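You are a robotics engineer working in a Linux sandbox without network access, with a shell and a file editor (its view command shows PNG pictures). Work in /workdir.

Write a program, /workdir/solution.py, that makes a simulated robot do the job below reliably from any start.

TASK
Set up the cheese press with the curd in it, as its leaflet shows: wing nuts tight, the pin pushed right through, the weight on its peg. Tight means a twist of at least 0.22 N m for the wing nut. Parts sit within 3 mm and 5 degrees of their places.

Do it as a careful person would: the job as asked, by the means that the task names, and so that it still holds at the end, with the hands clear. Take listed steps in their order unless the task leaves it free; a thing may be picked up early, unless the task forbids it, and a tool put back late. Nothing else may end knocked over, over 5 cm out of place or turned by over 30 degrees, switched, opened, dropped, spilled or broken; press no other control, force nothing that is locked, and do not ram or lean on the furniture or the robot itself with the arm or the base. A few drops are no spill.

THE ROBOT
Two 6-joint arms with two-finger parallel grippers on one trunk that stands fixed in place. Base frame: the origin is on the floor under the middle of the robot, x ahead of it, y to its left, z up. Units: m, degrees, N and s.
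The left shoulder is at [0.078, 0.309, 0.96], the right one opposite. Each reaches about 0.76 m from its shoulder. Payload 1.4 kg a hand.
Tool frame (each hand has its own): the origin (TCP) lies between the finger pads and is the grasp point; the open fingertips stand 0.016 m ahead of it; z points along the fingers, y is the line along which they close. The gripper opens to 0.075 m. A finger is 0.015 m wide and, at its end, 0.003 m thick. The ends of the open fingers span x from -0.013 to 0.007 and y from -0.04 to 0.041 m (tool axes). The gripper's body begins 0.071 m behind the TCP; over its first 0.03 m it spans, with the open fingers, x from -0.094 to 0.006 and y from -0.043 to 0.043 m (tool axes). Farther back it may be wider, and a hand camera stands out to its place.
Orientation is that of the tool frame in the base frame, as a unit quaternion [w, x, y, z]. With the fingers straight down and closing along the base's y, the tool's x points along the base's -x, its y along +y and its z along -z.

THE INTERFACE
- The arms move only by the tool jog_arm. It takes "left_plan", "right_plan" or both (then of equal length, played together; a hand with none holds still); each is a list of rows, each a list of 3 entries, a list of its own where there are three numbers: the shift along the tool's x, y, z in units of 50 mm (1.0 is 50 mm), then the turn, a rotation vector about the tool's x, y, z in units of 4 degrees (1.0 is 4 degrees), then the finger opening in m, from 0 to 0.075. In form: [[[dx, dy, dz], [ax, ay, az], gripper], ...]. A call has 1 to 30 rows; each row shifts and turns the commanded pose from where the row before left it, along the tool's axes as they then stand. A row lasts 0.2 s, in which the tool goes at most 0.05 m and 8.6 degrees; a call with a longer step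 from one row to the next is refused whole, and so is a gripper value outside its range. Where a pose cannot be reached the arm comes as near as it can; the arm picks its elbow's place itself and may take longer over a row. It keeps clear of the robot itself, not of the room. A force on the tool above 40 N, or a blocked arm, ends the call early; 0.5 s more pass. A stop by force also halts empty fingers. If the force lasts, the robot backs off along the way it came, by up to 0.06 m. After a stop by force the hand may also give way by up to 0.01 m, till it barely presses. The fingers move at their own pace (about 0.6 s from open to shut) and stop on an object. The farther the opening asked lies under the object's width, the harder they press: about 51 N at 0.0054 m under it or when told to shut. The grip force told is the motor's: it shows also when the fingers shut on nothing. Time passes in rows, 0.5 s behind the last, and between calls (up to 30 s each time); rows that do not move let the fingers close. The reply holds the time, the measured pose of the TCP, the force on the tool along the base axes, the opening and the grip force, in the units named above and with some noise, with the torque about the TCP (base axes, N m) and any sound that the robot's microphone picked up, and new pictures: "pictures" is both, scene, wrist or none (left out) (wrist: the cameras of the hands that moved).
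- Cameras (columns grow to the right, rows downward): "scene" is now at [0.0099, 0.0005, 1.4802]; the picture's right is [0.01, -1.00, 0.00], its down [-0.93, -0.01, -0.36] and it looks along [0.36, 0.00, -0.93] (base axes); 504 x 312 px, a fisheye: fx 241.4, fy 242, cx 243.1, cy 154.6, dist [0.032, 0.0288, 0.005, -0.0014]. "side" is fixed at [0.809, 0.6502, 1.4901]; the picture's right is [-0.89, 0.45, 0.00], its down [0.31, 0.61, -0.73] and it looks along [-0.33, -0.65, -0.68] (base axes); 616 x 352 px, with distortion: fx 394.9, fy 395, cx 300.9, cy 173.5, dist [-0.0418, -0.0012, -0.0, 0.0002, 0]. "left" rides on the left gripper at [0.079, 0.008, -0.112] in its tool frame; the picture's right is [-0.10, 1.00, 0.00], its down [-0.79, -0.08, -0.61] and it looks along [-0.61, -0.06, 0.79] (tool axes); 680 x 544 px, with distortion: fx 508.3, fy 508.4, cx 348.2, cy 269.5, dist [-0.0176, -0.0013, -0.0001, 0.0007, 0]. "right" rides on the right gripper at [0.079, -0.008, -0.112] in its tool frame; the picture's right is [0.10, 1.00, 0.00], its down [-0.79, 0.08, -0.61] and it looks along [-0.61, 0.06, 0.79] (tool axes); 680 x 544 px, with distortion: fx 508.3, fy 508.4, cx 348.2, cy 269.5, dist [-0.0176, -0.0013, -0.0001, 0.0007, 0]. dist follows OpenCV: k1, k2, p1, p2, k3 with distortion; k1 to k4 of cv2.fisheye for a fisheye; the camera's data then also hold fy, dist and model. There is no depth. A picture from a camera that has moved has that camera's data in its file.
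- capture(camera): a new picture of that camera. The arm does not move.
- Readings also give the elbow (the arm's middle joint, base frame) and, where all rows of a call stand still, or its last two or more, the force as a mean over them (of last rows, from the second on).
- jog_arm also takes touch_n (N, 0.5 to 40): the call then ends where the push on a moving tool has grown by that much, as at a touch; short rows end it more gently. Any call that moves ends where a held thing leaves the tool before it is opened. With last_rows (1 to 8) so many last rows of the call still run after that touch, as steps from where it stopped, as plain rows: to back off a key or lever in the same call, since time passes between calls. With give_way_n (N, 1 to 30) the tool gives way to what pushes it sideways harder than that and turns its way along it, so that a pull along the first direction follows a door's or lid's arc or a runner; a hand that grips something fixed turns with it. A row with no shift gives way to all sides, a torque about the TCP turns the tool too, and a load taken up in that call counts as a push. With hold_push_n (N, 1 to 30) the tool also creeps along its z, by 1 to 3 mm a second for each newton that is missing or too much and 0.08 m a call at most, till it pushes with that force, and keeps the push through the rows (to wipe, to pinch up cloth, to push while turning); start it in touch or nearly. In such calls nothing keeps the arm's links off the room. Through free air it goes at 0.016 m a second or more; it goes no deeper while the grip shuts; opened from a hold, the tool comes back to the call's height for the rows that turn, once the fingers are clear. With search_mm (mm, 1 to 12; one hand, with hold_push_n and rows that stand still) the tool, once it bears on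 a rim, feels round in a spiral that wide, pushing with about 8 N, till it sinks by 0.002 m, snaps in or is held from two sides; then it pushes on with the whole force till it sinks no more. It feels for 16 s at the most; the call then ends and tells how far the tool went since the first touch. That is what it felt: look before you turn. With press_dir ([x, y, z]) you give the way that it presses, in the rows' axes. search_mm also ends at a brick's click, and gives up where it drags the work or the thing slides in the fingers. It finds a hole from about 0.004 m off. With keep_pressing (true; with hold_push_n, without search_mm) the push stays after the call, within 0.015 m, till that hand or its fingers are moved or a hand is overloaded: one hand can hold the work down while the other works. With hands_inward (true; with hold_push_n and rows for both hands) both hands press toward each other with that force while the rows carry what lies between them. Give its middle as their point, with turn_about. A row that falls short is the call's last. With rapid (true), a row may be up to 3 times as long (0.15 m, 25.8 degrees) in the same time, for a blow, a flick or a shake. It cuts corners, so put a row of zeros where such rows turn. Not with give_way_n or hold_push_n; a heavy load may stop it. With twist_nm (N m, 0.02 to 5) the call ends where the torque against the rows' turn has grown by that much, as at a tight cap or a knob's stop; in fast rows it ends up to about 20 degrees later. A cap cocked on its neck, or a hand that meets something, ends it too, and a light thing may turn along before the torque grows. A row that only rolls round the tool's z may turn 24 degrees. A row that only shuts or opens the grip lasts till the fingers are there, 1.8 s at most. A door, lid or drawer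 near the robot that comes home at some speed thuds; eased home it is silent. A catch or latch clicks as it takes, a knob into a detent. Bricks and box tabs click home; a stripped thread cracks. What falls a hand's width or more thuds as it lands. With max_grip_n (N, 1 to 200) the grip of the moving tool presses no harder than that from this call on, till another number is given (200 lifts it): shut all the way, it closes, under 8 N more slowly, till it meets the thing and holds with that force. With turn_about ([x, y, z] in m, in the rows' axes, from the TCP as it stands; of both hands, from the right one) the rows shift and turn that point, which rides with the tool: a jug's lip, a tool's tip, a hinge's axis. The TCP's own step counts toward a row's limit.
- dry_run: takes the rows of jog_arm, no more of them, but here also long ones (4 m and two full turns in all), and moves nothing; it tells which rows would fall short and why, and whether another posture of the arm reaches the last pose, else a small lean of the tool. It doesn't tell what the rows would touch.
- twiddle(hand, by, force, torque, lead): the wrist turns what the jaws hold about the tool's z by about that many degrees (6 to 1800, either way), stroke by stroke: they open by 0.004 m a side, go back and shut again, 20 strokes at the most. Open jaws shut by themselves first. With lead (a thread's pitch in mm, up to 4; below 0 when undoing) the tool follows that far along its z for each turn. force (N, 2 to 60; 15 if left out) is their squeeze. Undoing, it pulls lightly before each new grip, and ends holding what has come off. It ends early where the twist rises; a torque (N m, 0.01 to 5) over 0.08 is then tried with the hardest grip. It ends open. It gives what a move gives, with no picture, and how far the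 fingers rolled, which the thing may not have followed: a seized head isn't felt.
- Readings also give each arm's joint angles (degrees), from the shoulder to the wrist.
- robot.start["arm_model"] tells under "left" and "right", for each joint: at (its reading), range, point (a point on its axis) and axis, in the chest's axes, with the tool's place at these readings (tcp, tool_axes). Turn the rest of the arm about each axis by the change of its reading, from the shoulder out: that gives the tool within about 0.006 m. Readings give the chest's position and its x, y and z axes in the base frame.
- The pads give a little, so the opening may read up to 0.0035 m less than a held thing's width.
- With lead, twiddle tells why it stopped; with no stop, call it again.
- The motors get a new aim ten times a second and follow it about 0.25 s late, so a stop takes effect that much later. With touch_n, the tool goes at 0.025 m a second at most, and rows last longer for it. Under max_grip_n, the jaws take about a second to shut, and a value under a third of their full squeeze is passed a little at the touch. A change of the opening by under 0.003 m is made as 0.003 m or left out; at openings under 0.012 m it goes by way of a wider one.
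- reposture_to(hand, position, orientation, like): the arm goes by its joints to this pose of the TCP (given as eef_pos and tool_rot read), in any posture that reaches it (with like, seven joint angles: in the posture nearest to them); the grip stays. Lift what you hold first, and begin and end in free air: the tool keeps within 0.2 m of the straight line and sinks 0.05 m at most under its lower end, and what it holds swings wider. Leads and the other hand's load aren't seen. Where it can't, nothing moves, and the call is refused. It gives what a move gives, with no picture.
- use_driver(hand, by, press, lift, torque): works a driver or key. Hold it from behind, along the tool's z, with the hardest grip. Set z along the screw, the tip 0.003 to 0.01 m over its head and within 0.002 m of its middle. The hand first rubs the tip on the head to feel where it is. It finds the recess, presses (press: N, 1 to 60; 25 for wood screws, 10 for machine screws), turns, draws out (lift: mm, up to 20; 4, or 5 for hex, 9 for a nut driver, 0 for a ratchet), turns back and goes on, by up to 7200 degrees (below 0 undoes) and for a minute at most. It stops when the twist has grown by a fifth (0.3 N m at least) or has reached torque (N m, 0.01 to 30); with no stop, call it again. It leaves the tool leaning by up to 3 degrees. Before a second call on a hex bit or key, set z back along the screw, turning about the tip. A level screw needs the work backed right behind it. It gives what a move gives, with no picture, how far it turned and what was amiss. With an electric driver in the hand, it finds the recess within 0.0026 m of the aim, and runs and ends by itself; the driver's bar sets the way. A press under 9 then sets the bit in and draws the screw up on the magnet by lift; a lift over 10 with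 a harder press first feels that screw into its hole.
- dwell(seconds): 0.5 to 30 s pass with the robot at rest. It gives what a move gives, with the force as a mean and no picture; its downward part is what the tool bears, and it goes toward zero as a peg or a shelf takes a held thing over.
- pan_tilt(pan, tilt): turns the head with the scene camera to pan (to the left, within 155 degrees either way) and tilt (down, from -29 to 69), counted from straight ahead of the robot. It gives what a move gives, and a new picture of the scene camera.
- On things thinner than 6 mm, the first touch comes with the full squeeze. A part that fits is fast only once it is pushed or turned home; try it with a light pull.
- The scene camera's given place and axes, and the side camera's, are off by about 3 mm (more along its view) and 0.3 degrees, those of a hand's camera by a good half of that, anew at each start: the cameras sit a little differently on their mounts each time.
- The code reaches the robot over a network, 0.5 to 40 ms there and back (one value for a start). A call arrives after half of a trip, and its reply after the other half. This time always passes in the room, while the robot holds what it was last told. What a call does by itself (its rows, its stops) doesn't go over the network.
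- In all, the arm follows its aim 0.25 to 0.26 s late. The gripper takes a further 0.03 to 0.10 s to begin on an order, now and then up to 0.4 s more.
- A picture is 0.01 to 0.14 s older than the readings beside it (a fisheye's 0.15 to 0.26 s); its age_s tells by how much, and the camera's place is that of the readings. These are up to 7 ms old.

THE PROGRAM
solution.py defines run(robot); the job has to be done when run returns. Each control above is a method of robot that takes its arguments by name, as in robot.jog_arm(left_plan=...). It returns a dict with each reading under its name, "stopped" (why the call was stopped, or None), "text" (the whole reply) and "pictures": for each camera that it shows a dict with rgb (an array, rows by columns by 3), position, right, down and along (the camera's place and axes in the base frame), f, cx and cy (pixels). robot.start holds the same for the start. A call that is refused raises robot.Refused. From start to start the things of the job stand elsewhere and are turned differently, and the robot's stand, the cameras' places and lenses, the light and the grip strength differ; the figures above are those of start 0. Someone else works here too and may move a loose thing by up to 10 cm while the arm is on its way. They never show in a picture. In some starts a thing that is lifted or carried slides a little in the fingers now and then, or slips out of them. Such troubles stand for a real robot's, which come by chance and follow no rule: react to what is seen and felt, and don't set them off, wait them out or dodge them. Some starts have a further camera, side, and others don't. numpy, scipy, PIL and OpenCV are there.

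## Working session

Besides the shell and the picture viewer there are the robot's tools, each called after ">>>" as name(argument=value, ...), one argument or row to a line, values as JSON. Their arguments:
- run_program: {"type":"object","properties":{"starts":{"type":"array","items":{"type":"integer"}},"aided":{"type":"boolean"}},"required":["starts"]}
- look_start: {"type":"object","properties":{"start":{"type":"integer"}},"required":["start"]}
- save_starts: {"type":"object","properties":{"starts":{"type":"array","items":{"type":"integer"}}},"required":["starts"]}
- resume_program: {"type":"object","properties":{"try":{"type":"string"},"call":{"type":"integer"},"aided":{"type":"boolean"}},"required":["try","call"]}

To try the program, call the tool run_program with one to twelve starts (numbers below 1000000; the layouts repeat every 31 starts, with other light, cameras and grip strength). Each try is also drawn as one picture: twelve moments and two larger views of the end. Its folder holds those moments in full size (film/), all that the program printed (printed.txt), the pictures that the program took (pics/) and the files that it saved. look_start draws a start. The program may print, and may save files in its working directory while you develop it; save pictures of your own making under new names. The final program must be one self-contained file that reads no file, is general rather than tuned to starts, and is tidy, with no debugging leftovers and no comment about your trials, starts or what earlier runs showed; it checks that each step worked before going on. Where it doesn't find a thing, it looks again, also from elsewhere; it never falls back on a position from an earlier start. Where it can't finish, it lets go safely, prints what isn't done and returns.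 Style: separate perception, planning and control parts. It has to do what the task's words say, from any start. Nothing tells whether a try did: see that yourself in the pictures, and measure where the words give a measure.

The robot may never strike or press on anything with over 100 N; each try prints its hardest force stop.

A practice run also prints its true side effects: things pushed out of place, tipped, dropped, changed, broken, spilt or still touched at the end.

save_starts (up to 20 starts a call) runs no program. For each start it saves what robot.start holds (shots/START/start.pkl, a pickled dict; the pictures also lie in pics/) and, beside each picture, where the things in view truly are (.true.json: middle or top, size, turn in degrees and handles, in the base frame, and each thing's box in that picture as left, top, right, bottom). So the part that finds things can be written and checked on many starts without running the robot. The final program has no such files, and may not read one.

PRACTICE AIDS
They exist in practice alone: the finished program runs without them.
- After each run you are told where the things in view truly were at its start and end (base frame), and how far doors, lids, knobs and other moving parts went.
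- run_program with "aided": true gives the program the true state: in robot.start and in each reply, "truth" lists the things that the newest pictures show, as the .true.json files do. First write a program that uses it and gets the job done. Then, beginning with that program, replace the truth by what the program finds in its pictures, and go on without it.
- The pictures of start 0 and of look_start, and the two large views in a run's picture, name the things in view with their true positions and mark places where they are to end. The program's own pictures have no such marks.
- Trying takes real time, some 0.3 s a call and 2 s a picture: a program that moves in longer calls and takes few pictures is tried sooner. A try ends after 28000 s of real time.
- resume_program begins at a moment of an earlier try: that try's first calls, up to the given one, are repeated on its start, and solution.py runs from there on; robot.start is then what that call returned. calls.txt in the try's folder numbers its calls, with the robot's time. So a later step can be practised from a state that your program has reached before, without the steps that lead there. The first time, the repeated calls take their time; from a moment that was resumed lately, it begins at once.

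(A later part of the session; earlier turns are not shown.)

```bash
cd /workdir && cat src/22_view.py; cat tmp/sv.py tmp/all.sh tmp/q3.py; du -sh runs; ls runs/034_start2 | grep -v '^v' ; ls runs/013_start4; nproc; free -g
```

```text
class Lens:
    def __init__(self, picture):
        self.size = np.array(picture["rgb"].shape[1::-1])
        self.focal = np.array([picture["f"], picture.get("fy", picture["f"])])
        self.centre = np.array([picture["cx"], picture["cy"]])
        self.dist, self.fisheye = np.array(picture.get("dist", np.zeros(5))), picture.get("model") == "fisheye"

    def project(self, points):
        """Pixels of points given in the camera's axes."""
        depth = np.maximum(points[..., 2], MM)
        x, y, k = points[..., 0] / depth, points[..., 1] / depth, self.dist.tolist()
        square = x * x + y * y
        if self.fisheye:
            radius = np.sqrt(square) + 1e-9
            angle = np.arctan(radius)
            square = angle * angle
            scale = angle / radius * (1 + square * (k[0] + square * (k[1] + square * (k[2] + square * k[3]))))
            u, v = x * scale, y * scale
        else:
            square = np.minimum(square, 2)
            scale = 1 + square * (k[0] + square * (k[1] + square * k[4])) + 2 * k[2] * y + 2 * k[3] * x
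            u, v = x * scale + k[3] * square, y * scale + k[2] * square
        return np.stack([u, v], axis=-1) * self.focal + self.centre

    def shows(self, pixels, border=3):
        return np.all((pixels > border) & (pixels < self.size - 1 - border), axis=-1)

    def index(self, points):
        """The pixel of each point, counted row by row; what lies outside falls on the border."""
        pixels = np.clip(self.project(points) + 0.5, 0, self.size - 1).astype(np.int32)
        return pixels[..., 1] * self.size[0] + pixels[..., 0]

    def covered(self, bodies, grow):
        """Mask of what these bodies, posed in the camera's axes, cover."""
        mask = np.zeros(self.size[::-1], np.uint8)
        for corners in (carry(pose, solid.corners) for shape, pose in bodies for solid in shape.solids):
            if corners[:, 2].min() > 0.02:
                cv2.fillConvexPoly(mask, cv2.convexHull(self.project(corners).round().astype(np.int32)), 1)
        return cv2.dilate(mask, np.ones((2 * grow + 1,) * 2, np.uint8))


def sample(image, pixels, method=cv2.INTER_LINEAR):
    rows = np.asarray(pixels, np.float32).reshape(-1, pixels.shape[-2], 2)
    return cv2.remap(image, rows, None, method).reshape(pixels.shape[:-1] + image.shape[2:])


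class Outline:
    """The edges of a posed shape that face an eye.

    corners lie on the sharp solid, points on its rounded edges; out is nought except on the rim.
    """

    def __init__(self, shape, pose, eye):
        eye = carry(inverse(pose), eye)
        corners, tangents, first, second = shape.edges.transpose(1, 0, 2)
        facing = [np.sum(normal * (eye - corners), axis=1) > 0 for normal in (first, second)]
        rim, keep, mean = (facing[0] ^ facing[1])[:, None], facing[0] | facing[1], first + second
        out = unit(np.cross(tangents, eye - corners))
        out *= np.sign(np.sum(out * mean, axis=1))[:, None]
        core = mean / (1 + np.sum(first * second, axis=1))[:, None]
        points = corners + shape.softs[:, None] * (np.where(rim, out, unit(mean)) - core)
        trust = np.where(rim[:, 0], 1, 1 / (1 + (shape.softs / MM) ** 2))

        centres, axes, radii = shape.stations[:, :3], shape.stations[:, 3:6], shape.stations[:, 6:]
        sideways = np.cross(axes, eye - centres)
        sine = np.minimum(np.abs(radii) / np.maximum(norm(sideways)[:, None], 1e-6), 1)
        sideways, seen = unit(sideways), sine[:, 0] < 1
        spokes = np.sign(radii) * sideways * np.sqrt(1 - sine ** 2) + np.cross(sideways, axes) * sine
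        flanks = (centres + spokes * np.abs(radii))[seen]

        self.corners, self.points = (carry(pose, np.vstack([p[keep], flanks])) for p in (corners, points))
        self.tangents = spin(pose, np.vstack([tangents[keep], axes[seen]]))
        self.out = spin(pose, np.vstack([(out * rim)[keep], spokes[seen]]))
        self.trust = np.r_[trust[keep], np.ones(len(flanks))]


def in_sight(points, eye, bodies, grow):
    clear, rays = np.ones(len(points), bool), eye - points - 0.045 * unit(eye - points)
    for shape, pose in bodies:
        back = inverse(pose)
        clear &= ~shape.crossed(carry(back, points), spin(back, rays), grow)
    return clear


# Brightness, redness and yellowness of each stuff against the table's wood: mean and spread.
TINTS = {"wood": ((0, 0, 0), (0.16, 0.011, 0.06)),
         "pale": ((0, -0.04, -0.03), (0.23, 0.015, 0.07)),
         "green": ((-0.17, -0.243, -0.25), (0.2, 0.022, 0.065)),
         "red": ((-0.25, 0.112, 0.01), (0.27, 0.038, 0.12)),
         "brass": ((-0.2, -0.12, 0.22), (0.31, 0.047, 0.17)),
         "grey": ((0.22, -0.109, -0.3), (0.24, 0.018, 0.07)),
         "dark": ((-0.62, -0.096, -0.26), (0.13, 0.017, 0.055))}
STUFFS = [*TINTS, "glare"]
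UNKNOWN = len(STUFFS)


def tints(rgb):
    return np.log(rgb.astype(np.float32) + 60) @ np.float32([[0.3, 1, 0], [0.6, -1.25, 1], [0.1, 0.25, -1]])


def wood_tint(views):
    """The table's tint in one camera: it is the reddest of the large surfaces."""
    points, found = grid(spaced(0.33, 0.62, 0.01), spaced(-0.5, 0.5, 0.01), [TABLE_TOP]), []
    for view in views:
        pixels = view.project(points)
        found.append(tints(sample(cv2.blur(view.rgb, (3, 3)), pixels)[view.lens.shows(pixels)
                                                                      & view.unhidden(points, [])]))
    found = np.vstack(found)
    low, high = np.percentile(found[:, 1], [72, 95])
    tint = np.median(found[(found[:, 1] >= low) & (found[:, 1] <= high)], axis=0)
    for _ in range(3):
        tint = np.median(found[np.all(np.abs(found - tint) < [0.5, 0.018, 0.15], axis=1)], axis=0)
    return tint


class View:
    """A picture, the camera that took it and the arms as they stood."""

    FAINT = 0.018

    def __init__(self, picture, camera, postures):
        self.lens, self.camera, self.postures = Lens(picture), camera, dict(postures)
        self.rgb = np.asarray(picture["rgb"])
        tone = cv2.GaussianBlur(np.log(self.rgb.astype(np.float32) + 25), (0, 0), 0.6)
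        tone = tone @ np.float32([[0.4, 1.0, 0.35], [0.45, -1.0, 0.35], [0.15, 0, -0.7]])
        dx, dy = (cv2.Scharr(tone, cv2.CV_32F, *order) / 32 for order in ((1, 0), (0, 1)))
        xx, xy, yy = np.sum(dx * dx, axis=2), np.sum(dx * dy, axis=2), np.sum(dy * dy, axis=2)
        self.slopes = np.dstack([xx + yy, xx - yy, 2 * xy]).astype(np.float16)

    def labels(self, wood):
        """Each pixel's stuff; unknown on the hands and on the picture's border."""
        tint = (tints(cv2.GaussianBlur(self.rgb, (0, 0), 0.8)) - wood).astype(np.float32)
        best, labels = np.full(tint.shape[:2], np.inf), np.zeros(tint.shape[:2], np.uint8)
        for label, (mean, spread) in enumerate(np.float32(list(TINTS.values()))):
            cost = (6 + np.square(tint - mean) @ spread ** -2) * np.prod(spread) ** 0.22
            labels[cost < best], best = label, np.minimum(cost, best)
        labels[(self.rgb[..., 0] > 250) & (labels != STUFFS.index("red"))] = STUFFS.index("glare")
        labels[(self.rgb[..., 1] > 236) | (self.rgb[..., 2] > 200)] = STUFFS.index("grey")
        labels[self.covered([body for posture in self.postures.values() for body in posture.bodies()], 5)] = UNKNOWN
        labels[[0, -1]] = labels[:, [0, -1]] = UNKNOWN
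        return labels

    def covered(self, bodies, grow):
        back = inverse(self.pose())
        return self.lens.covered([(shape, back @ pose) for shape, pose in bodies], grow) > 0

    def pose(self):
        return self.camera.pose(self.postures)

    def project(self, points):
        return self.lens.project(carry(inverse(self.pose()), points))

    def unhidden(self, points, things, held_by=None):
        """Which points neither a thing nor a hand covers."""
        eye = self.pose()[:3, 3]
        clear = in_sight(points, eye, [(t.shape, t.pose(self.postures)) for t in things], -0.4 * MM)
        for hand, posture in self.postures.items():
            clear &= in_sight(points, eye, posture.bodies(), (0.3 if hand == held_by else 2) * MM)
        return clear

    def edges_of(self, thing, things):
        """The thing's visible edge points with their pixels, normals in the picture, weights and ways out."""
        line = Outline(thing.shape, thing.pose(self.postures), self.pose()[:3, 3])
        pixels = self.project(line.points)
        keep = self.lens.shows(pixels)
        keep[keep] = self.unhidden(line.corners[keep], {thing, *things}, thing.parent)
        along = self.project(line.points[keep] + line.tangents[keep] * thing.shape.step) - pixels[keep]
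        weights = line.trust[keep] * np.minimum(1, norm(along) / 6)
        return line.points[keep], pixels[keep], unit(along[:, ::-1] * [1, -1]), weights, line.out[keep]

    def edges_near(self, pixels, normals, reach):
        """Offsets and clearness of the four best edges across each normal."""
        steps = np.arange(-reach - 1, reach + 2)
        lines = pixels[:, None] + steps[:, None] * normals[:, None]
        low, high = np.maximum(lines.min(axis=(0, 1)) - 3, 0).astype(int), (lines.max(axis=(0, 1)) + 4).astype(int)
        slopes = sample(self.slopes[low[1]:high[1], low[0]:high[0]].astype(np.float32), lines - low, cv2.INTER_CUBIC)
        doubled = np.c_[normals[:, 0] ** 2 - normals[:, 1] ** 2, 2 * normals[:, 0] * normals[:, 1]]
        across = np.sum(slopes[..., 1:] * doubled[:, None], axis=2)
        power = np.sqrt(np.maximum(slopes[..., 0] + across, 0) / 2)
        before, here, after = power[:, :-2], power[:, 1:-1], power[:, 2:]
        aligned = np.clip(2.5 * across / (np.abs(slopes[..., 0]) + 1e-9) - 1.2, 0, 1)[:, 1:-1]
        clear = here ** 2 / (here ** 2 + self.FAINT ** 2) * aligned * ((here > before) & (here >= after))
        offsets = steps[1:-1] + np.clip((after - before) / (2 * (2 * here - before - after) + 1e-9), -0.5, 0.5)
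        best = np.argsort(-clear, axis=1)[:, :4]
        return np.take_along_axis(offsets, best, 1), np.take_along_axis(clear, best, 1)


class Match:
    """The edges of one thing in one view, with the picture's edges near them."""

    def __init__(self, view, thing, things, reach):
        self.view, self.thing = view, thing
        self.points, pixels, normals, self.weights, out = view.edges_of(thing, things)
        if self.weights.sum() < 6:
            return
        self.offsets, self.clear = view.edges_near(pixels, normals, reach)
        moved = view.project(self.points + 0.1 * MM * np.eye(3)[:, None]) - pixels
        slope = np.sum(moved * normals, axis=2).T / (0.1 * MM)
        self.rows, self.swell = np.hstack([slope, np.cross(self.points, slope)]), np.sum(slope * out, axis=1)

    def pull(self, moved, width):
        """Where each edge point is drawn to, and how surely."""
        near = self.clear * np.exp(-0.5 * ((self.offsets - moved[:, None]) / width) ** 2)
        total = near.sum(axis=1)
        return np.sum(near * self.offsets, axis=1) / (total + 1e-9), total / (total + 0.15)

    def weighted(self, weights):
        """The rows times their weights, less what a slightly thicker or thinner outline would explain."""
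        share = weights * self.swell
        return self.rows.T * weights - np.outer(self.rows.T @ share, share) / (share @ self.swell + (0.25 * MM) ** -2)

    def supported(self):
        return self.weights @ np.max(self.clear * np.exp(-0.5 * (self.offsets / 1.3) ** 2), axis=1)


def support(matches):
    """The share of the edges that the pictures bear out."""
    return sum(match.supported() for match in matches) / (sum(match.weights.sum() for match in matches) + 8)


def matches_of(views, seen, things, reach):
    matches = [Match(view, thing, things, reach) for view in views for thing in seen]
    return [match for match in matches if match.weights.sum() >= 6]


def adjust(views, seen, free, things=(), reaches=(8, 4, 3)):
    """Changes the free errors till the edges of the seen things lie on those in the views."""
    ends = np.cumsum([len(error.value) for error in free])
    slots = {error: slice(end - len(error.value), end) for error, end in zip(free, ends)}
    stiffness = np.concatenate([error.spread for error in free]) ** -2
    for reach in reaches:
        matches, rows = matches_of(views, seen, things, reach), []
        for match in matches:
            twist = np.zeros((6, ends[-1]))
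            for sign, frame in ((1, match.thing), (-1, match.view.camera)):
                for error, lever in frame.levers(match.view.postures):
                    if error in slots:
                        twist[:, slots[error]] += sign * lever
            rows.append(twist)
        value, step = np.concatenate([error.value for error in free]), np.zeros(ends[-1])
        for width in np.geomspace(reach / 2, max(0.8, reach / 5), 6):
            normal, drive = np.diag(stiffness), -stiffness * value
            for match, twist in zip(matches, rows):
                target, sure = match.pull(match.rows @ (twist @ step), width)
                weights = match.weights * sure * min(1, 80 / match.weights.sum()) / max(1, width / 2) ** 2
                weighted = match.weighted(weights)
                normal += twist.T @ (weighted @ match.rows) @ twist
                drive += twist.T @ (weighted @ target)
            step = np.linalg.solve(normal, drive)
        for error in free:
            error.value = error.value + step[slots[error]]
    return np.linalg.inv(normal)

import sys, pickle; sys.path[:0]=['/workdir/dev','/workdir/tmp']
from viz import *
import json
STARTS=[0,1,2,3,5,7,11,16,19,21,27,30]
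def truth(s):
    out={}
    for c in ['scene','side','left','right']:
        try: t=json.load(open(f'/workdir/shots/{s%31}/pics/000_{c}.true.json'))['things']
        except: continue
        for x in t: out.setdefault((x['name'],tuple(x['centre'])),x)
    return [x for x in out.values() if x['name'] in KIND]
def loose_spread(k): return LEVEL if k in FLAT else FREE
def load(s):
    start,log,moves=pickle.load(open(f'/workdir/runs/{"010" if s in STARTS else "013"}_start{s}/survey.pkl','rb'))
    limbs={h:Limb(start,h) for h in HANDS}; views=[]
    for cam,pic,st in log:
        post={h:Posture(limbs[h],*st[h]) for h in HANDS}
        views.append(View(pic,limbs[cam].camera if cam in HANDS else Frame(read_camera(pic),spread_of(4,0.35)),post))
    return start,limbs,views
NEW=[4,6,8,9,12,14,15,18,20,26,28,29]
def check(s,things):
    T=truth(s); out=[]
    for k in COUNTS:
        ts=[t for t in things if t.kind==k]; ref=[x for x in T if KIND[x['name']]==k]
        if len(ts)<COUNTS[k]: out.append(f'{k} MISSING')
        for t in ts:
            f=getattr(t,'fit',[0])[0]
            if not ref:
                continue
            x=min(ref,key=lambda x:norm(x['centre']-t.middle())); d=norm(x['centre']-t.middle())/MM; R=t.pose()[:3,:3]
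            tilt=angle_between(R[:,2],Z)/DEG
            if k in EITHER_END: tilt=min(tilt,180-tilt)
            a=0 if k=='pin' else abs(tilt-x['tilt']); b=0
            if k in('base','bridge','lever','nut') and x['tilt']<20:
                b=abs((np.arctan2(R[1,0],R[0,0])/DEG-x['yaw']+180)%360-180)
                if k=='nut': b=min(b,180-b)
            if k=='pin': b=abs((np.arctan2(R[1,2],R[0,2])/DEG-x['yaw']-90+180)%360-180); b=min(b,180-b)
            if d>9 or a>6 or b>6: out.append(f'{k} f{f:.2f} **{d:.0f}mm tilt {tilt:.0f}/{x["tilt"]} yaw {b:.0f}')
            elif f<0.5: out.append(f'{k} f{f:.2f}')
    return ', '.join(out)
def save(s,sc,views):
    pickle.dump(({h:[e.value for e in l.errors()] for h,l in sc.limbs.items()},[v.postures[v.camera.parent].error.value for v in views[1:]],[(t.kind,t.pose()) for t in sc.things]),open(f'/workdir/tmp/fnd{s}.pkl','wb'))
def found(s):
    start,limbs,views=load(s); L,E,T=pickle.load(open(f'/workdir/tmp/fnd{s}.pkl','rb'))
    for h in HANDS:
        for e,x in zip(limbs[h].errors(),L[h]): e.value=x
    for v,e in zip(views[1:],E): v.postures[v.camera.parent].error.value=e
    sc=Scene(limbs); sc.table.learn(sc.sheets(views[:1],True)[0],sc.rng); sc.things=[Thing(k,P,loose_spread(k)) for k,P in T]
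    if s in STARTS: sc.table.leaflets[1]=shift([0.8,-.3,.74])
    return start,sc,views
export OMP_NUM_THREADS=1 OPENBLAS_NUM_THREADS=1; (python3 q3.py 4 6 8 9 12 14 15 18 20 26 28 29 > o1 2>&1 &  python3 q3.py 0 1 2 3 5 7 11 16 19 21 27 30 > o2 2>&1; wait); cat o1 o2
from sv import *
import resource,time
def run(s):
    t0=time.process_time(); start,limbs,views=load(s); sc=Scene(limbs)
    try: sc.learn_table(views[0])
    except Trouble: pass
    if s in STARTS:
        T=pickle.load(open(f'cal{s}.pkl','rb'))[2]
        sc.things=[Thing('board',shift([.003,-.002,0])@P,loose_spread('board')) for k,P in T if k=='board']; sc.table.leaflets[1]=shift([0,-0.52,0])@sc.table.leaflets[0]; sc.table.leaflets[1][:3,:3]=np.eye(3)
    sc.learn_things(views[0],views[1:])
    print(s,'cpu %.0f'%(time.process_time()-t0),resource.getrusage(0).ru_maxrss//1000,'|',check(s,sc.things),flush=True); save(s,sc,views)
for s in map(int,sys.argv[1:]): run(s)
931M	runs
calls.txt
ck_1950.1_9plunger.pkl
ck_2024.1_hover.pkl
ck_2084.8_in.pkl
ck_2091.4_left.pkl
ck_2132.9_pinhover.pkl
film.png
printed.txt
solution.py
calls.txt
film.png
printed.txt
solution.py
survey.pkl
2
               total        used        free      shared  buff/cache   available
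Mem:               3           0           3           0           0           3
Swap:              0           0           0
```

```bash
cd /workdir && cat src/24_search.py
```

```text
def climb(score, spread, rng, rounds=7, count=80):
    """The best step near nought, by drawing steps from a cloud that follows the better ones."""
    mean, cloud = np.zeros(len(spread)), np.diag(np.square(spread))
    for _ in range(rounds):
        steps = mean + rng.normal(size=(count, len(mean))) @ np.linalg.cholesky(cloud).T
        steps[0] = mean
        best = steps[np.argsort(-score(steps, mean))[:count // 8]]
        cloud, mean = 0.35 * cloud + 0.65 * (best - mean).T @ (best - mean) / len(best), best.mean(axis=0)
    return mean


def at_most(rows, count):
    """Every so many of the rows, and for how many each stands."""
    picked = np.linspace(0, len(rows) - 1, min(count, len(rows))).astype(int)
    return rows[picked], len(rows) / max(len(picked), 1)


def likeness(stuff):
    """How much each label speaks for a stuff."""
    akin = {"pale": {"brass": 0.2, "wood": -0.5}, "brass": {"pale": 0, "dark": 0, "red": -0.3},
            "red": {"dark": -0.2}, "grey": {"dark": -0.2}, "green": {"dark": 0}}.get(stuff, {})
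    return np.float32([1 if other == stuff else akin.get(other, -0.8) for other in TINTS] + [0, 0])


class Sheet:
    """What is not yet explained in a view: its pixels' stuffs and the run of its edges."""

    def __init__(self, view, wood, floor=None):
        self.view, self.labels = view, view.labels(wood)
        if floor is not None:
            inside = np.zeros(self.labels.shape, np.uint8)
            inside.ravel()[view.lens.index(carry(inverse(view.pose()), floor))] = 1
            inside[[0, -1]] = inside[:, [0, -1]] = 0
            self.labels[cv2.morphologyEx(inside, cv2.MORPH_CLOSE, np.ones((25, 25), np.uint8)) == 0] = UNKNOWN
        slopes = view.slopes.astype(np.float32)
        runs = slopes[..., 1:] / (slopes[..., :1] + 0.03 ** 2) * (self.labels != UNKNOWN)[..., None]
        self.runs = (127 * cv2.GaussianBlur(runs, (0, 0), 1.3)).astype(np.int8)

    def explain(self, thing):
        """Blots a thing out; what may lie on a flat one is kept."""
        covered = self.view.covered([(thing.shape, thing.pose(self.view.postures))], 2)
        if thing.kind in FLAT:
            shares = np.bincount(self.labels[covered], minlength=UNKNOWN + 1)
            covered &= ((shares > 0.12 * shares[:UNKNOWN].sum()) | (likeness(thing.shape.stuff) >= 0))[self.labels]
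        self.runs[covered], self.labels[covered] = 0, UNKNOWN

    def colour_score(self, shape, poses, count=100):
        """Pixels for and against the shape's stuff under it, for poses in the camera's axes; and their sum."""
        eye = inverse(poses[0])[:3, 3]
        shown = np.sum((eye - shape.tinted[:, 0]) * shape.tinted[:, 1], axis=1) > 0
        if shape.shiny:
            shown &= spin(self.view.pose() @ poses[0], shape.tinted[:, 1])[:, 2] > 0.2
        skin, share = at_most(shape.tinted[shown], count)
        points = carry(poses, skin[:, 0])
        areas = np.maximum(-np.sum(points * spin(poses, skin[:, 1]), axis=-1), 0) / np.maximum(points[..., 2], 0.05) ** 3
        areas *= share * (1.5 * shape.step * self.view.lens.focal[0]) ** 2
        labels = self.labels.ravel()[self.view.lens.index(points)]
        return np.sum(areas * likeness(shape.stuff)[labels], axis=1), np.sum(areas[0] * (labels[0] != UNKNOWN))

    def scores(self, shape, poses, count=120):
        """The same with its edges as well; its stuff just outside of its rim speaks against it."""
        line, lens = Outline(shape, np.eye(4), inverse(poses[0])[:3, 3]), self.view.lens
        rows, share = at_most(np.c_[line.points, line.tangents, line.out, line.trust], count)
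        along = np.subtract(*lens.project(carry(poses[0], np.array([rows[:, :3] + rows[:, 3:6] * shape.step,
                                                                    rows[:, :3]])))) @ [1, 1j]
        weights = 6 * share * rows[:, 9] * np.abs(along)
        across = -np.exp(2j * np.angle(along))
        index = lens.index(carry(poses, rows[:, :3]))
        runs, known = self.runs.reshape(-1, 2)[index], self.labels.ravel()[index] != UNKNOWN
        fits = ((runs[..., 0] * across.real + runs[..., 1] * across.imag) / 127 - 0.1) * known
        colour, area = self.colour_score(shape, poses)
        outside = (rows[:, :3] + 0.005 * rows[:, 6:9])[norm(rows[:, 6:9]) > 0]
        eye = np.broadcast_to(inverse(poses[0])[:3, 3], outside.shape)
        outside = outside[~shape.crossed(eye, 2 * (outside - eye), 0.003)]
        spilt = self.labels.ravel()[lens.index(carry(poses, outside))] == STUFFS.index(shape.stuff)
        colour = colour - 0.7 * area * spilt.sum(axis=1) / (len(outside) + 1)
        for point, stuff in shape.marks:
            spots = self.labels.ravel()[lens.index(carry(poses, point + grid(*[both(1.5 * MM)] * 2, [0])))]
            colour += area / len(shape.marks) * np.mean((spots == STUFFS.index(stuff)) - 0.3 * (spots < UNKNOWN), 1)
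        return colour + fits @ weights, area + 0.5 * weights @ known[0]


FREE, LEVEL = spread_of(4, 8), spread_of([5, 5, 0.05], [0.02, 0.02, 5])
LOCATED = spread_of([3, 3, 1.2], [1.5, 1.5, 4])


class Search:
    """Finds things on the table by their colours and edges in a set of views."""

    CELL = 0.006
    LEVELS = np.array([0.005, 0.014, 0.023, 0.031, 0.041, 0.054, 0.075])

    def __init__(self, scene, sheets, cells):
        self.scene, self.sheets = scene, sheets
        self.low, self.cells = cells.min(axis=0) - 0.16, cells
        self.size = tuple(np.round((cells.max(axis=0) + 0.16 - self.low) / self.CELL).astype(int) + 1)
        self.ground = scene.ground(cells)
        voxels = np.dstack([np.repeat(cells[:, None], len(self.LEVELS), 1), self.ground[:, None] + self.LEVELS])
        self.pixels = [s.view.lens.index(carry(inverse(s.view.pose()), voxels)) for s in sheets]

    def slots(self, places):
        return tuple(np.moveaxis(np.round((places - self.low) / self.CELL).astype(int), -1, 0))

    def evidence(self, stuff):
        """For each cell and level, how well the views agree that this stuff is there."""
        labels = np.array([sheet.labels.ravel()[pixels] for sheet, pixels in zip(self.sheets, self.pixels)])
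        volume = np.zeros(self.size + (len(self.LEVELS),), np.float32)
        volume[self.slots(self.cells)] = likeness(stuff)[labels].sum(axis=0) / (np.sum(labels != UNKNOWN, axis=0) + 1)
        return volume

    def guesses(self, kind):
        """Resting poses that fill the evidence and leave little of it round them; some for each rest."""
        shape, poses = SHAPES[kind], []
        volume = self.evidence(shape.stuff)
        strength = cv2.blur(volume.max(axis=2), (2, 2))[self.slots(self.cells)]
        seeds = np.argsort(-strength)[:2500]
        seeds = seeds[strength[seeds] >= min(0.3 * strength.max(), strength.max())]
        for number, down in enumerate(RESTS[kind]):
            rest, found = resting(kind, down), []
            patterns = [(np.maximum(volume, -0.2), *self.pattern(shape, rest))]
            if kind == "base":
                studs = np.c_[STUDS * MM, np.full(4, 0.031)]
                patterns.append((cv2.dilate(self.evidence("red"), np.ones((2, 2))), studs, np.full(4, 0.25)))
            upright = kind in ROUND and not down[0]
            for yaw in [0] if upright else spaced(0, 2 * np.pi, min(0.5, 0.008 / shape.reach + 0.02)):
                scores = sum(self.gather(filled, seeds, spin(turn(Z * yaw), probes)) @ weights
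                             for filled, probes, weights in patterns)
                found += [(scores[i], seeds[i], yaw) for i in np.argsort(-scores)[:60 if upright else 8]]
            kept = []
            for _, cell, yaw in sorted(found, reverse=True)[:400]:
                pose = shift([*self.cells[cell], self.ground[cell]]) @ turn(Z * yaw) @ rest
                near = [other for other in kept if norm(carry(other, shape.middle) - carry(pose, shape.middle)) < 0.025]
                if len(kept) < (3 if number else 6) and len(near) < 2 and all(unlike(kind, pose, o) for o in near):
                    kept.append(pose)
            poses += kept
        return poses

    def pattern(self, shape, rest):
        """Places inside a resting shape and round it, and how much the evidence at each counts."""
        span = spaced(*both(shape.reach + 0.008), max(0.004, shape.reach / 12))
        probes = grid(span, span, self.LEVELS)
        local = carry(inverse(rest), probes)
        gaps = np.min([s.distance(local) for s in shape.solids if s.stuff == shape.stuff], axis=0)
        if shape.shiny:
            gaps[shape.distance(carry(inverse(rest), probes + 0.014 * Z)) < 0] = 1
        inner, outer = (at_most(probes[pick], 60)[0]
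                        for pick in (gaps < MM, (shape.distance(local) > 0.005) & (gaps < 0.012)))
        return np.vstack([inner, outer]), np.repeat([1 / len(inner), -0.6 / len(outer)], [len(inner), len(outer)])

    def gather(self, volume, seeds, probes):
        offsets = np.round(probes[:, :2] / self.CELL).astype(int)
        rows, columns = (at[:, None] + by for at, by in zip(self.slots(self.cells[seeds]), offsets.T))
        levels = np.searchsorted(self.LEVELS, probes[:, 2] - MM)
        return volume[rows.clip(0, self.size[0] - 1), columns.clip(0, self.size[1] - 1), levels]

    def best_sheets(self, shape, pose, count):
        areas = [s.colour_score(shape, (inverse(s.view.pose()) @ pose)[None], 30)[1] for s in self.sheets]
        return [self.sheets[i] for i in np.argsort(areas)[::-1][:count] if areas[i] > 0]

    def score(self, shape, poses, sheets):
        """How well each pose fits, and what a perfect fit of the first would give."""
        scores, full = np.zeros(len(poses)), 1
        for sheet in sheets:
            part, most = sheet.scores(shape, inverse(sheet.view.pose()) @ poses)
            scores, full = scores + part, full + most
        return scores, full

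    def polish(self, kind, pose, rounds):
        shape = SHAPES[kind]
        sheets, middle = self.best_sheets(shape, pose, 5), carry(pose, shape.middle)
        swing, flat = min(16, 0.65 / shape.reach), 0.001 if kind in FLAT else 1
        stretch = pose[:3, :3] * (1 + 9 * np.ptp(shape.bounds, axis=0)) @ pose[:3, :3].T

        def moved(steps):
            turns = steps[..., 3:] - (kind in ROUND) * (steps[..., 3:] @ pose[:3, 2])[..., None] * pose[:3, 2]
            return shift(steps[..., :3] @ stretch) @ turn(turns, middle) @ pose

        spread = spread_of([3, 3, 3 * flat], [swing * flat, swing * flat, swing])
        return moved(climb(lambda steps, _: self.score(shape, moved(steps), sheets)[0], spread, self.scene.rng, rounds))

    def likelihood(self, kind, pose):
        """Parts mostly stand upright, and none floats."""
        corners = carry(pose, SHAPES[kind].corners)
        gap = np.min(corners[:, 2] - self.scene.ground(corners[:, :2]))
        upright = -spin(pose @ symmetries(kind), RESTS[kind][0])[:, 2].min()
        posture = np.interp(upright, [-0.8, -0.4, 0.4, 0.8], [0.7, 0.88, 0.88, 1])
        return posture * np.interp(abs(gap), [0.004, 0.015], [1, 0.6])

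    def laid_flat(self, kind, pose):
        """The same place, but in the nearest rest on what is under it."""
        shape = SHAPES[kind]
        downs = np.vstack([spin(pose @ symmetries(kind), unit(down)) for down in RESTS[kind]])
        middle = carry(pose, shape.middle)
        level = turn(align(downs[np.argmin(downs[:, 2])], -Z), middle) @ pose
        corners = carry(level, shape.corners)
        return shift(Z * (self.scene.ground(middle[None, :2])[0] - corners[:, 2].min())) @ level

    def rough_fit(self, kind, pose):
        (score,), full = self.score(SHAPES[kind], pose[None], self.sheets)
        return score / (full + 500) * self.likelihood(kind, pose)

    def fitted(self, kind, pose, spread):
        """A thing fitted to the edges near a pose, and how well it fits, from nought to about one."""
        thing = Thing(kind, pose, spread)
        views = [sheet.view for sheet in self.best_sheets(thing.shape, pose, 6)]
        adjust(views, [thing], [thing.error], reaches=(6, 3))
        edges = support(matches_of(views, [thing], self.scene.things, 3)) * self.likelihood(kind, thing.pose())
        return thing, 0.7 * edges + 0.3 * self.rough_fit(kind, thing.pose())

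    def best_of(self, kind, poses):
        found = [(None, 0)]
        for pose in poses:
            if kind not in FLAT:
                found.append(self.fitted(kind, pose, FREE))
            thing, fit = self.fitted(kind, pose if kind in FLAT else self.laid_flat(kind, pose), LEVEL)
            found.append((thing, fit + 0.02))
        return max(found, key=lambda entry: entry[1])

    def find(self, kind):
        """The best fitting thing of a kind, and how well it fits."""
        guesses = sorted(self.guesses(kind), key=lambda pose: -self.rough_fit(kind, pose))[:10]
        poses = sorted((self.polish(kind, pose, 3) for pose in guesses), key=lambda pose: -self.rough_fit(kind, pose))
        best = self.best_of(kind, [self.polish(kind, pose, 5) for pose in poses[:4]])
        if best[0]:
            axes = {"nut": [X, -X], "base": [Z], "bridge": [Z], "lever": [X, Y, Z]}.get(kind, [X])
            axes = [] if kind in EITHER_END + ("board", "holder") else axes
            middle = SHAPES[kind].solids[0].corners.mean(axis=0)
            others = [best[0].pose() @ turn(axis * (90 if kind == "nut" else 180) * DEG, middle) for axis in axes]
            best = max(best, self.best_of(kind, others), key=lambda entry: entry[1])
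        return best


def unlike(kind, first, second):
    """Whether two poses of a part are more than a small step apart."""
    shape = SHAPES[kind]
    axes = [2] if kind in ROUND or kind == "pin" else [0, 2]
    cosines = np.sum(first[:3, axes] * second[:3, axes], axis=0)
    if kind in EITHER_END + ("board", "holder", "nut"):
        cosines[0] = abs(cosines[0])
    return norm(carry(first, shape.middle) - carry(second, shape.middle)) > 0.016 or cosines.min() < np.cos(35 * DEG)


def calibrate(limb, sheets, boards, rng):
    """Sets an arm's joint offsets so that the boards lie on the green of its pictures."""
    def score(steps, _):
        total = -200 * np.sum(np.square(steps / limb.offsets.spread), axis=1)
        for sheet in sheets:
            tools = shift(-steps @ limb.drift.T) @ limb.chain.tool(sheet.view.postures[limb.hand].joints() + steps)
            for board in boards:
                total += sheet.colour_score(board.shape, inverse(tools @ limb.camera.local()) @ board.pose(), 400)[0]
        return total

    limb.offsets.value = limb.offsets.value + climb(score, limb.offsets.spread, rng, 11, 120)


class Table:
    """The table top's edges, and the two leaflets that lean at its back; taken as wide until they are seen."""

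    WIDTH = 1.2

    def __init__(self):
        self.near, self.left, self.right = 0.1, 0.8, -0.53
        self.leaflets = [shift([0.62, y, TABLE_TOP]) for y in both(0.23)]

    def learn(self, sheet, rng):
        self.sheet, self.rng = sheet, rng
        self.blue = np.log(sheet.view.rgb[..., 2].astype(np.float32) + 8).ravel()
        self.blue[np.isin(sheet.labels, [STUFFS.index("green"), UNKNOWN]).ravel()] = np.nan
        xs = spaced(0.15, 0.45, 0.004)[::-1]
        labels = sheet.labels.ravel()[self.index(grid(xs, spaced(-0.35, 0.35, 0.01), [TABLE_TOP]))]
        floor = np.isin(labels, [STUFFS.index("red"), STUFFS.index("dark")]).reshape(len(xs), -1).mean(axis=1)
        self.near = xs[np.argmax(np.cumsum(0.35 - floor))] + 0.01
        sides = grid(spaced(self.near + 0.04, 0.8, 0.01), [0], [TABLE_TOP])
        lefts = spaced(0.35, 0.8, 0.003)[:, None, None]
        steps = self.step(sides + Y * lefts, Y) + self.step(sides + Y * (lefts - self.WIDTH), -Y)
        self.left = lefts[np.argmax(steps), 0, 0]
        self.right = self.left - self.WIDTH
        self.leaflets = [self.leaflet(side) for side in (1, -1)]

    def index(self, points):
        return self.sheet.view.lens.index(carry(inverse(self.sheet.view.pose()), points))

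    def step(self, points, way):
        """How much paler it is beyond the points than before them, as paper and walls are against wood."""
        rises = [self.blue[self.index(points + way * gap)] - self.blue[self.index(points - way * gap)]
                 for gap in (0.004, 0.008, 0.016)]
        return np.nan_to_num(np.clip(rises, -0.3, 0.8)).sum(axis=(0, -1))

    def leaflet(self, side):
        """The pose of the middle of a leaflet's foot."""
        foot = grid([0], spaced(*both(0.22), 0.012), [0])

        def poses(places):
            return pose_of(rotation(Z * places[..., 2:]), places * [1, 1, 0] + Z * TABLE_TOP)

        def fit(places):
            return self.step(carry(poses(places), foot), X)

        middle = (self.left + self.right) / 2
        places = grid(spaced(0.58, 0.9, 0.008), middle + side * spaced(0.12, 0.42, 0.03), spaced(*both(0.3), 0.05))
        best = places[np.argmax(fit(places))]
        return poses(best + climb(lambda steps, _: fit(best + steps), [0.004, 0.02, 0.03], self.rng))
```

```bash
cd /workdir && export OMP_NUM_THREADS=1 OPENBLAS_NUM_THREADS=1; tail -22 runs/034_start2/printed.txt | cut -c1-200; ls runs/034_start2/v*.pkl | tail -1; n=$(ls runs/034_start2/v*.pkl | tail -1 | sed 's/.*v0*\([0-9]*\).pkl/\1/'); S=560 N=2 RAW=1 python dev/hv.py 034 $n:w $n:45
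```

```text
2083   v47 lever fit 0.76/0.81 lift 0.6/22 aside 0.6 tilt 0.8 inhand [-1.6  0.  -1.5][-0.6  0.4  0.2]
2085 == CK in call 1151 cpu 30
2089   v48 lever fit 0.68/0.38 lift 0.4/22 aside 1.3 tilt 1.2 inhand [ 1.1 -0.4 -1.1][ 0.9  0.9 -0.8]
2089   v49 lever fit 0.78/0.80 lift 2.0/22 aside 1.0 tilt 2.8 inhand [ 0.8 -0.4 -2.9][ 0.8  2.7 -0.7]
2089 [67.8 -0.3 36.6] [ 0.8  2.7 -0.7]
2091 == CK left call 1159 cpu 31
2105   v50 pin fit 0.69/0.71 moved [ 0. -0. -0.]
2105 inspect pin True at [ 319.8 -288.9  754.4] yaw 104.9 tilt 104.7
2105 plan pin right pinch 1 cost 9.3 tilt 15
2109   v51 pin fit 0.68 moved [ 0.3  0.1 -1.1]
2112     stroke 28 miss [-4.5 -3.6 -3.9]
2112   v52 pin fit 0.65 moved [ 1.4  0.8 -0.9]
2114     stroke 28 miss [ 0.3 -0.7  0.6]
2114   v53 pin fit 0.65 moved [-0.4 -0.4  0.7]
2117     stroke 0 miss [-2.3 -0.  -0.7]
2117   v54 pin fit 0.71 moved [ 0.8 -0.   0.3]
2117   reach True miss [2.  0.7 0.2]
2119   grip right gap 17.2 force 21.6
2121   v55 catch pin 0.74 moved [-0.8  0.5 -1.5]
2125   v56 pin fit 0.64 lift 55.4/37 aside 9.0 tilt 0.7 inhand [ 0.9  0.7 -0.6][0.8 0.7 0.3]
2131   v57 pin fit 0.37/0.59 lift 47.7/37 aside 6.5 tilt 1.0 inhand [ 1.9  0.6 -2.4][ 1.1  1.2 -0.1]
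2133 == CK pinhover call 1183 cpu 35
runs/034_start2/v057.pkl
```

View /workdir/tmp/a.png

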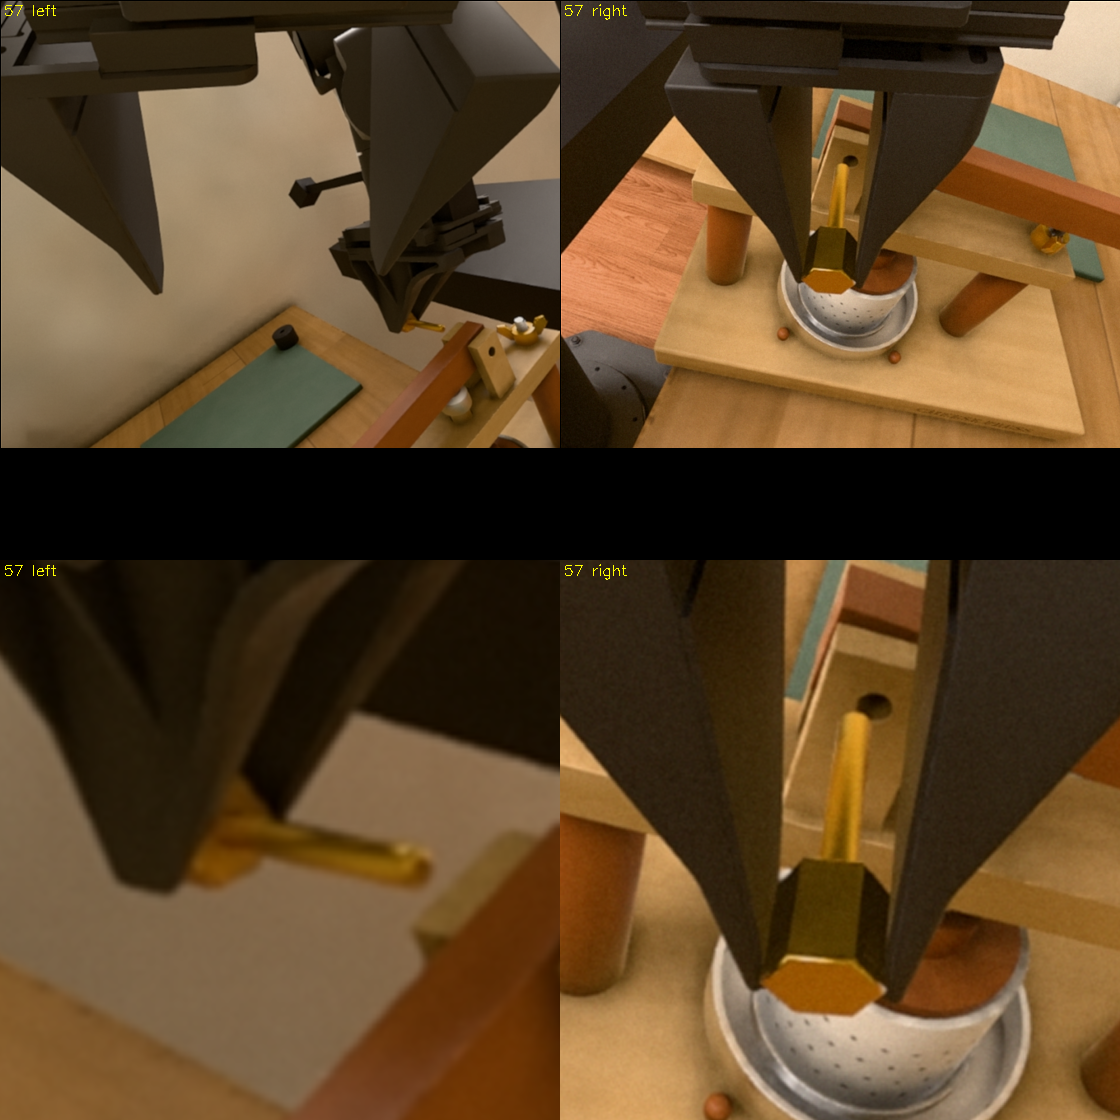

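```bash
cd /workdir && export OMP_NUM_THREADS=1 OPENBLAS_NUM_THREADS=1; cat > tmp/z.py <<'E'
import sys; sys.path[:0]=['/workdir/dev']
from hv import *
ims=[]
for n,dots in ((57,0),(57,1),(53,0),(55,0)):
    sc,views,free,seen,_=get('034',n); t=free[-1]; v=views[-1]
    ims.append(viz.overlay(v,[t],sc.things,carry(t.pose(v.postures),np.array([0,0,10])*MM),0.018,330,label=str(n),dots=dots))
viz.sheet(ims,4)
E
python tmp/z.py
```

```text
(no output)
```

View /workdir/tmp/a.png

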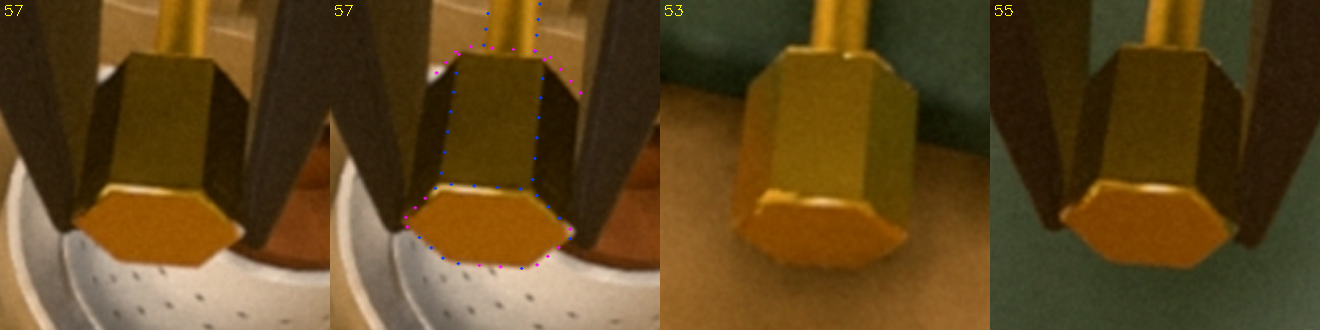

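```bash
cd /workdir && export OMP_NUM_THREADS=1 OPENBLAS_NUM_THREADS=1; cat > dev/x_pin.py <<'E'
def run(robot):
    job, label, extra = begin(robot); H = job.hands; rig = job.rig; sc = job.scene
    d, arm = extra['d'], H.arms[extra['hand']]
    lever, base, bridge = (sc.all(k)[0] for k in ('lever', 'base', 'bridge'))
    def state():
        L = inverse(bridge.pose()) @ lever.pose(rig.postures())
        say('   lever hole', carry(L, np.array([-103, 0, 11]) * MM) / MM - [-35, 0, 50.4], rotation_vector(L) / DEG, 'base', base.pose()[:3, 3] / MM, rotation_vector(base.pose()) / DEG,
            'tip', carry(inverse(bridge.pose()) @ d.thing.pose(rig.postures()), np.array([0, 0, -37]) * MM) / MM - [-35, -15.5, 50.4], 'F', rig.reading[arm.hand + '_wrist_force'])
    try:
        state()
        for _ in range(3):
            H.enter(arm, d); lift, aside = H.sink(arm, d); state()
            if lift < 0.033: break
            rig.advance(arm, d.way() * (0.037 + 0.012 - lift))
        checkpoint('pin1', d=d, hand=arm.hand)
        for push in (2, 3.5, 5, 7):
            tool = arm.tool()
            rig.send(arm, arm.scrub_rows(arm.joints(), np.zeros(6), carry(d.thing.pose(rig.postures()), d.seat.foci[0]), -d.way(), push, np.linspace(1, 2.5, 18)) + arm.still(1))
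            lift = H.measure(d)[0]; state()
            if lift < 0.024: break
        rig.relax(arm)
        checkpoint('pin2', d=d, hand=arm.hand)
    except Trouble as e:
        say('TROUBLE', e, job.rig.reading.get('text', '')[:150])
E
./build.sh dev/harness.py dev/x_pin.py && python dev/dry.py -v /workdir/runs/034_start2/ck_2132.9_pinhover.pkl | tail -8 | cut -c1-220
```

```text
2149     sway force [-3.4 -5.  -1.7]
2149    lift -3.4/37 aside 0.4 tilt 0.1 inhand [ 1.9  0.6 -2.4][ 1.1  1.2 -0.1]
2149    lever hole [0.2 0.6 1.9] [ 0.8  2.7 -0.6] base [374.1  76.  740. ] [0.  0.  6.6] tip [-0.  40.4  0.4] F [-3.4, -5.0, -1.7]
2149 == CK pin1
2153    lift -16.3/37 aside 2.6 tilt 2.5 inhand [ 1.9  0.6 -2.4][ 1.1  1.2 -0.1]
2153    lever hole [0.2 0.6 1.9] [ 0.8  2.7 -0.6] base [374.1  76.  740. ] [0.  0.  6.6] tip [-0.1 53.3  2.6] F [-3.4, -5.0, -1.7]
2154 == CK pin2
--- 2: t 2154 cpu 0 done 11
```

>>> resume_program(
  try="034_start2",
  call=1183,
)

```text
start 2: the program ran to its end; ended at 2186 s after 34 calls; force stops 0; side effects: press pin is still touched; picture: runs/035_start2/film.png
truly, at the start (base frame, m): cheese press base middle [0.475, 0.031, 0.817], turned 2.0 degrees; whey dish middle [0.524, 0.464, 0.758], turned 95.0 degrees; cheese mould middle [0.442, 0.224, 0.776], turned -3.0 degrees; cheese curd middle [0.389, 0.327, 0.77], turned -45.0 degrees; round follower middle [0.28, 0.191, 0.763], turned -31.0 degrees; press pillar middle [0.369, 0.4, 0.796], turned -106.0 degrees; press pillar middle [0.279, 0.333, 0.796], turned -66.0 degrees; press bridge middle [0.536, -0.339, 0.78], turned 92.0 degrees; press plunger middle [0.597, 0.189, 0.769], turned 9.0 degrees; press lever middle [0.605, -0.324, 0.769], turned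 79.0 degrees; pivot pin middle [0.316, -0.29, 0.754], turned -75.0 degrees; iron weight middle [0.326, -0.423, 0.764], turned 152.0 degrees; wing nut middle [0.457, -0.232, 0.759], turned 20.0 degrees; wing nut middle [0.445, -0.376, 0.759], turned -7.0 degrees; curd board middle [0.431, 0.321, 0.753], turned -87.0 degrees; lever board middle [0.472, -0.322, 0.745], turned -88.0 degrees
truly, at the end (base frame, m): cheese press base middle [0.364, 0.088, 0.816], turned 1.0 degrees; whey dish middle [0.33, 0.09, 0.775], turned 37.0 degrees; cheese mould middle [0.329, 0.09, 0.796], turned -51.0 degrees; cheese curd middle [0.326, 0.092, 0.793], turned -122.0 degrees; round follower middle [0.33, 0.09, 0.826], turned -46.0 degrees; press pillar middle [0.417, 0.089, 0.813], turned -150.0 degrees; press pillar middle [0.241, 0.085, 0.811], turned -138.0 degrees; press bridge middle [0.328, 0.087, 0.888], turned 1.0 degrees; press plunger middle [0.328, 0.087, 0.868], turned 26.0 degrees; press lever middle [0.396, 0.088, 0.914], turned 1.0 degrees; pivot pin middle [0.296, 0.052, 0.905], turned 7.0 degrees; iron weight middle [0.326, -0.423, 0.764], turned 152.0 degrees; wing nut middle [0.241, 0.086, 0.882], turned 130.0 degrees; wing nut middle [0.417, 0.088, 0.884], turned -114.0 degrees; curd board middle [0.431, 0.321, 0.753], turned -87.0 degrees; lever board middle [0.472, -0.322, 0.745], turned -88.0 degrees
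resume /workdir/runs/034_start2/ck_2132.9_pinhover.pkl 2132.9 off 0.2 mm
2133    lever hole [0.2 0.6 1.9] [ 0.8  2.7 -0.6] base [374.1  76.  740. ] [0.  0.  6.6] tip [ -4.3 -10.7   4.8] F [-3.4, -5.0, -1.7]
2135     stroke 12 miss [-5.3  3.3  2.7]
2135   v1 pin fit 0.37/0.61 lift 44.0/37 aside 5.3 tilt 1.7 inhand [ 1.8  0.5 -2.3][0.4 1.2 0.2]
2138     stroke 8 miss [0.3 0.4 1.2]
2138   v2 pin fit 0.46/0.58 lift 44.1/37 aside 1.7 tilt 0.8 inhand [ 2.2  0.5 -2.7][0.6 1.2 0.2]
2141     stroke 8 miss [0.5 1.3 0.8]
2141   v3 pin fit 0.48/0.57 lift 43.8/37 aside 1.2 tilt 1.2 inhand [ 3.2  0.6 -2.7][0.2 0.6 0.5]
2144     stroke 0 miss [-0.6  0.  -0.6]
2147     scrub
2147   v4 pin fit 0.34/0.56 lift 32.4/37 aside 1.1 tilt 4.5 inhand [ 2.8  0.6 -2.2][ 0.2 -1.2  0.4]
2154     sway force [ 0.4 -7.  -0.4]
2154   v5 pin fit 0.22/0.61 lift 25.5/37 aside 0.7 tilt 3.9 inhand [ 2.2  0.7 -1. ][ 0.6 -2.6  0.4]
2160     sway force [ 0.6 -5.3 -0.9]
2160   v6 pin fit 0.25/0.64 lift 25.3/37 aside 1.7 tilt 3.9 inhand [ 2.8  0.6 -1.8][ 1.2 -4.2  0.2]
2160    lever hole [-0.2 -0.2  1.1] [ 0.1  2.9 -0.8] base [371.1  80.8 740. ] [0.  0.  6.6] tip [-0.4 11.7 -1.6] F [0.6, -5.3, -0.9]
2161 == CK pin1 call 1203 cpu 7
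2166   v7 pin fit 0.23/0.61 lift 27.2/37 aside 1.4 tilt 2.3 inhand [ 3.9  0.4 -3.1][ 0.5 -6.3  0.2]
2166    lever hole [-0.1 -0.3  0.8] [-0.5  3.3 -0.9] base [371.8  80.5 740. ] [0.  0.  6.4] tip [-0.5  9.8 -1.3] F [1.3, 1.7, -0.4]
2171   v8 pin fit 0.30/0.55 lift 29.5/37 aside 5.5 tilt 7.1 inhand [ 5.3  0.3 -4.2][ 0.3 -1.5 -0.2]
2171    lever hole [0.8 0.6 1.3] [ 0.4  2.6 -0.6] base [371.7  80.9 740. ] [0.  0.  6.5] tip [-0.3  7.5 -5.5] F [-0.8, -2.8, -0.8]
2176   v9 pin fit 0.31/0.56 lift 28.7/37 aside 5.8 tilt 6.5 inhand [ 5.6  0.3 -4.4][ 0.1 -2.  -0.3]
2176    lever hole [0.7 0.7 1.3] [-0.1  2.6 -0.5] base [371.8  80.9 740. ] [0.  0.  6.4] tip [-0.5  8.3 -5.8] F [2.4, 3.8, 2.1]
2181   v10 catch base 0.48 moved [-6.   5.2  0. ]
2181   v11 pin fit 0.30/0.59 lift 27.3/37 aside 2.1 tilt 8.1 inhand [ 5.   0.5 -2.4][  0.6 -10.7   0.6]
2181    lever hole [0.6 0.4 1.4] [ 0.7  2.5 -0.1] base [366.5  90.5 740.1] [0.  0.  0.7] tip [-1.8  9.7 -1.1] F [1.3, 2.5, 0.2]
2186 == CK pin2 call 1217 cpu 12
```

```bash
cd /workdir && export OMP_NUM_THREADS=1 OPENBLAS_NUM_THREADS=1; S=330 N=4 AT="0,0,-15" python dev/hv.py 035 3:40 4:40 6:40 11:40
```

```text
(no output)
```

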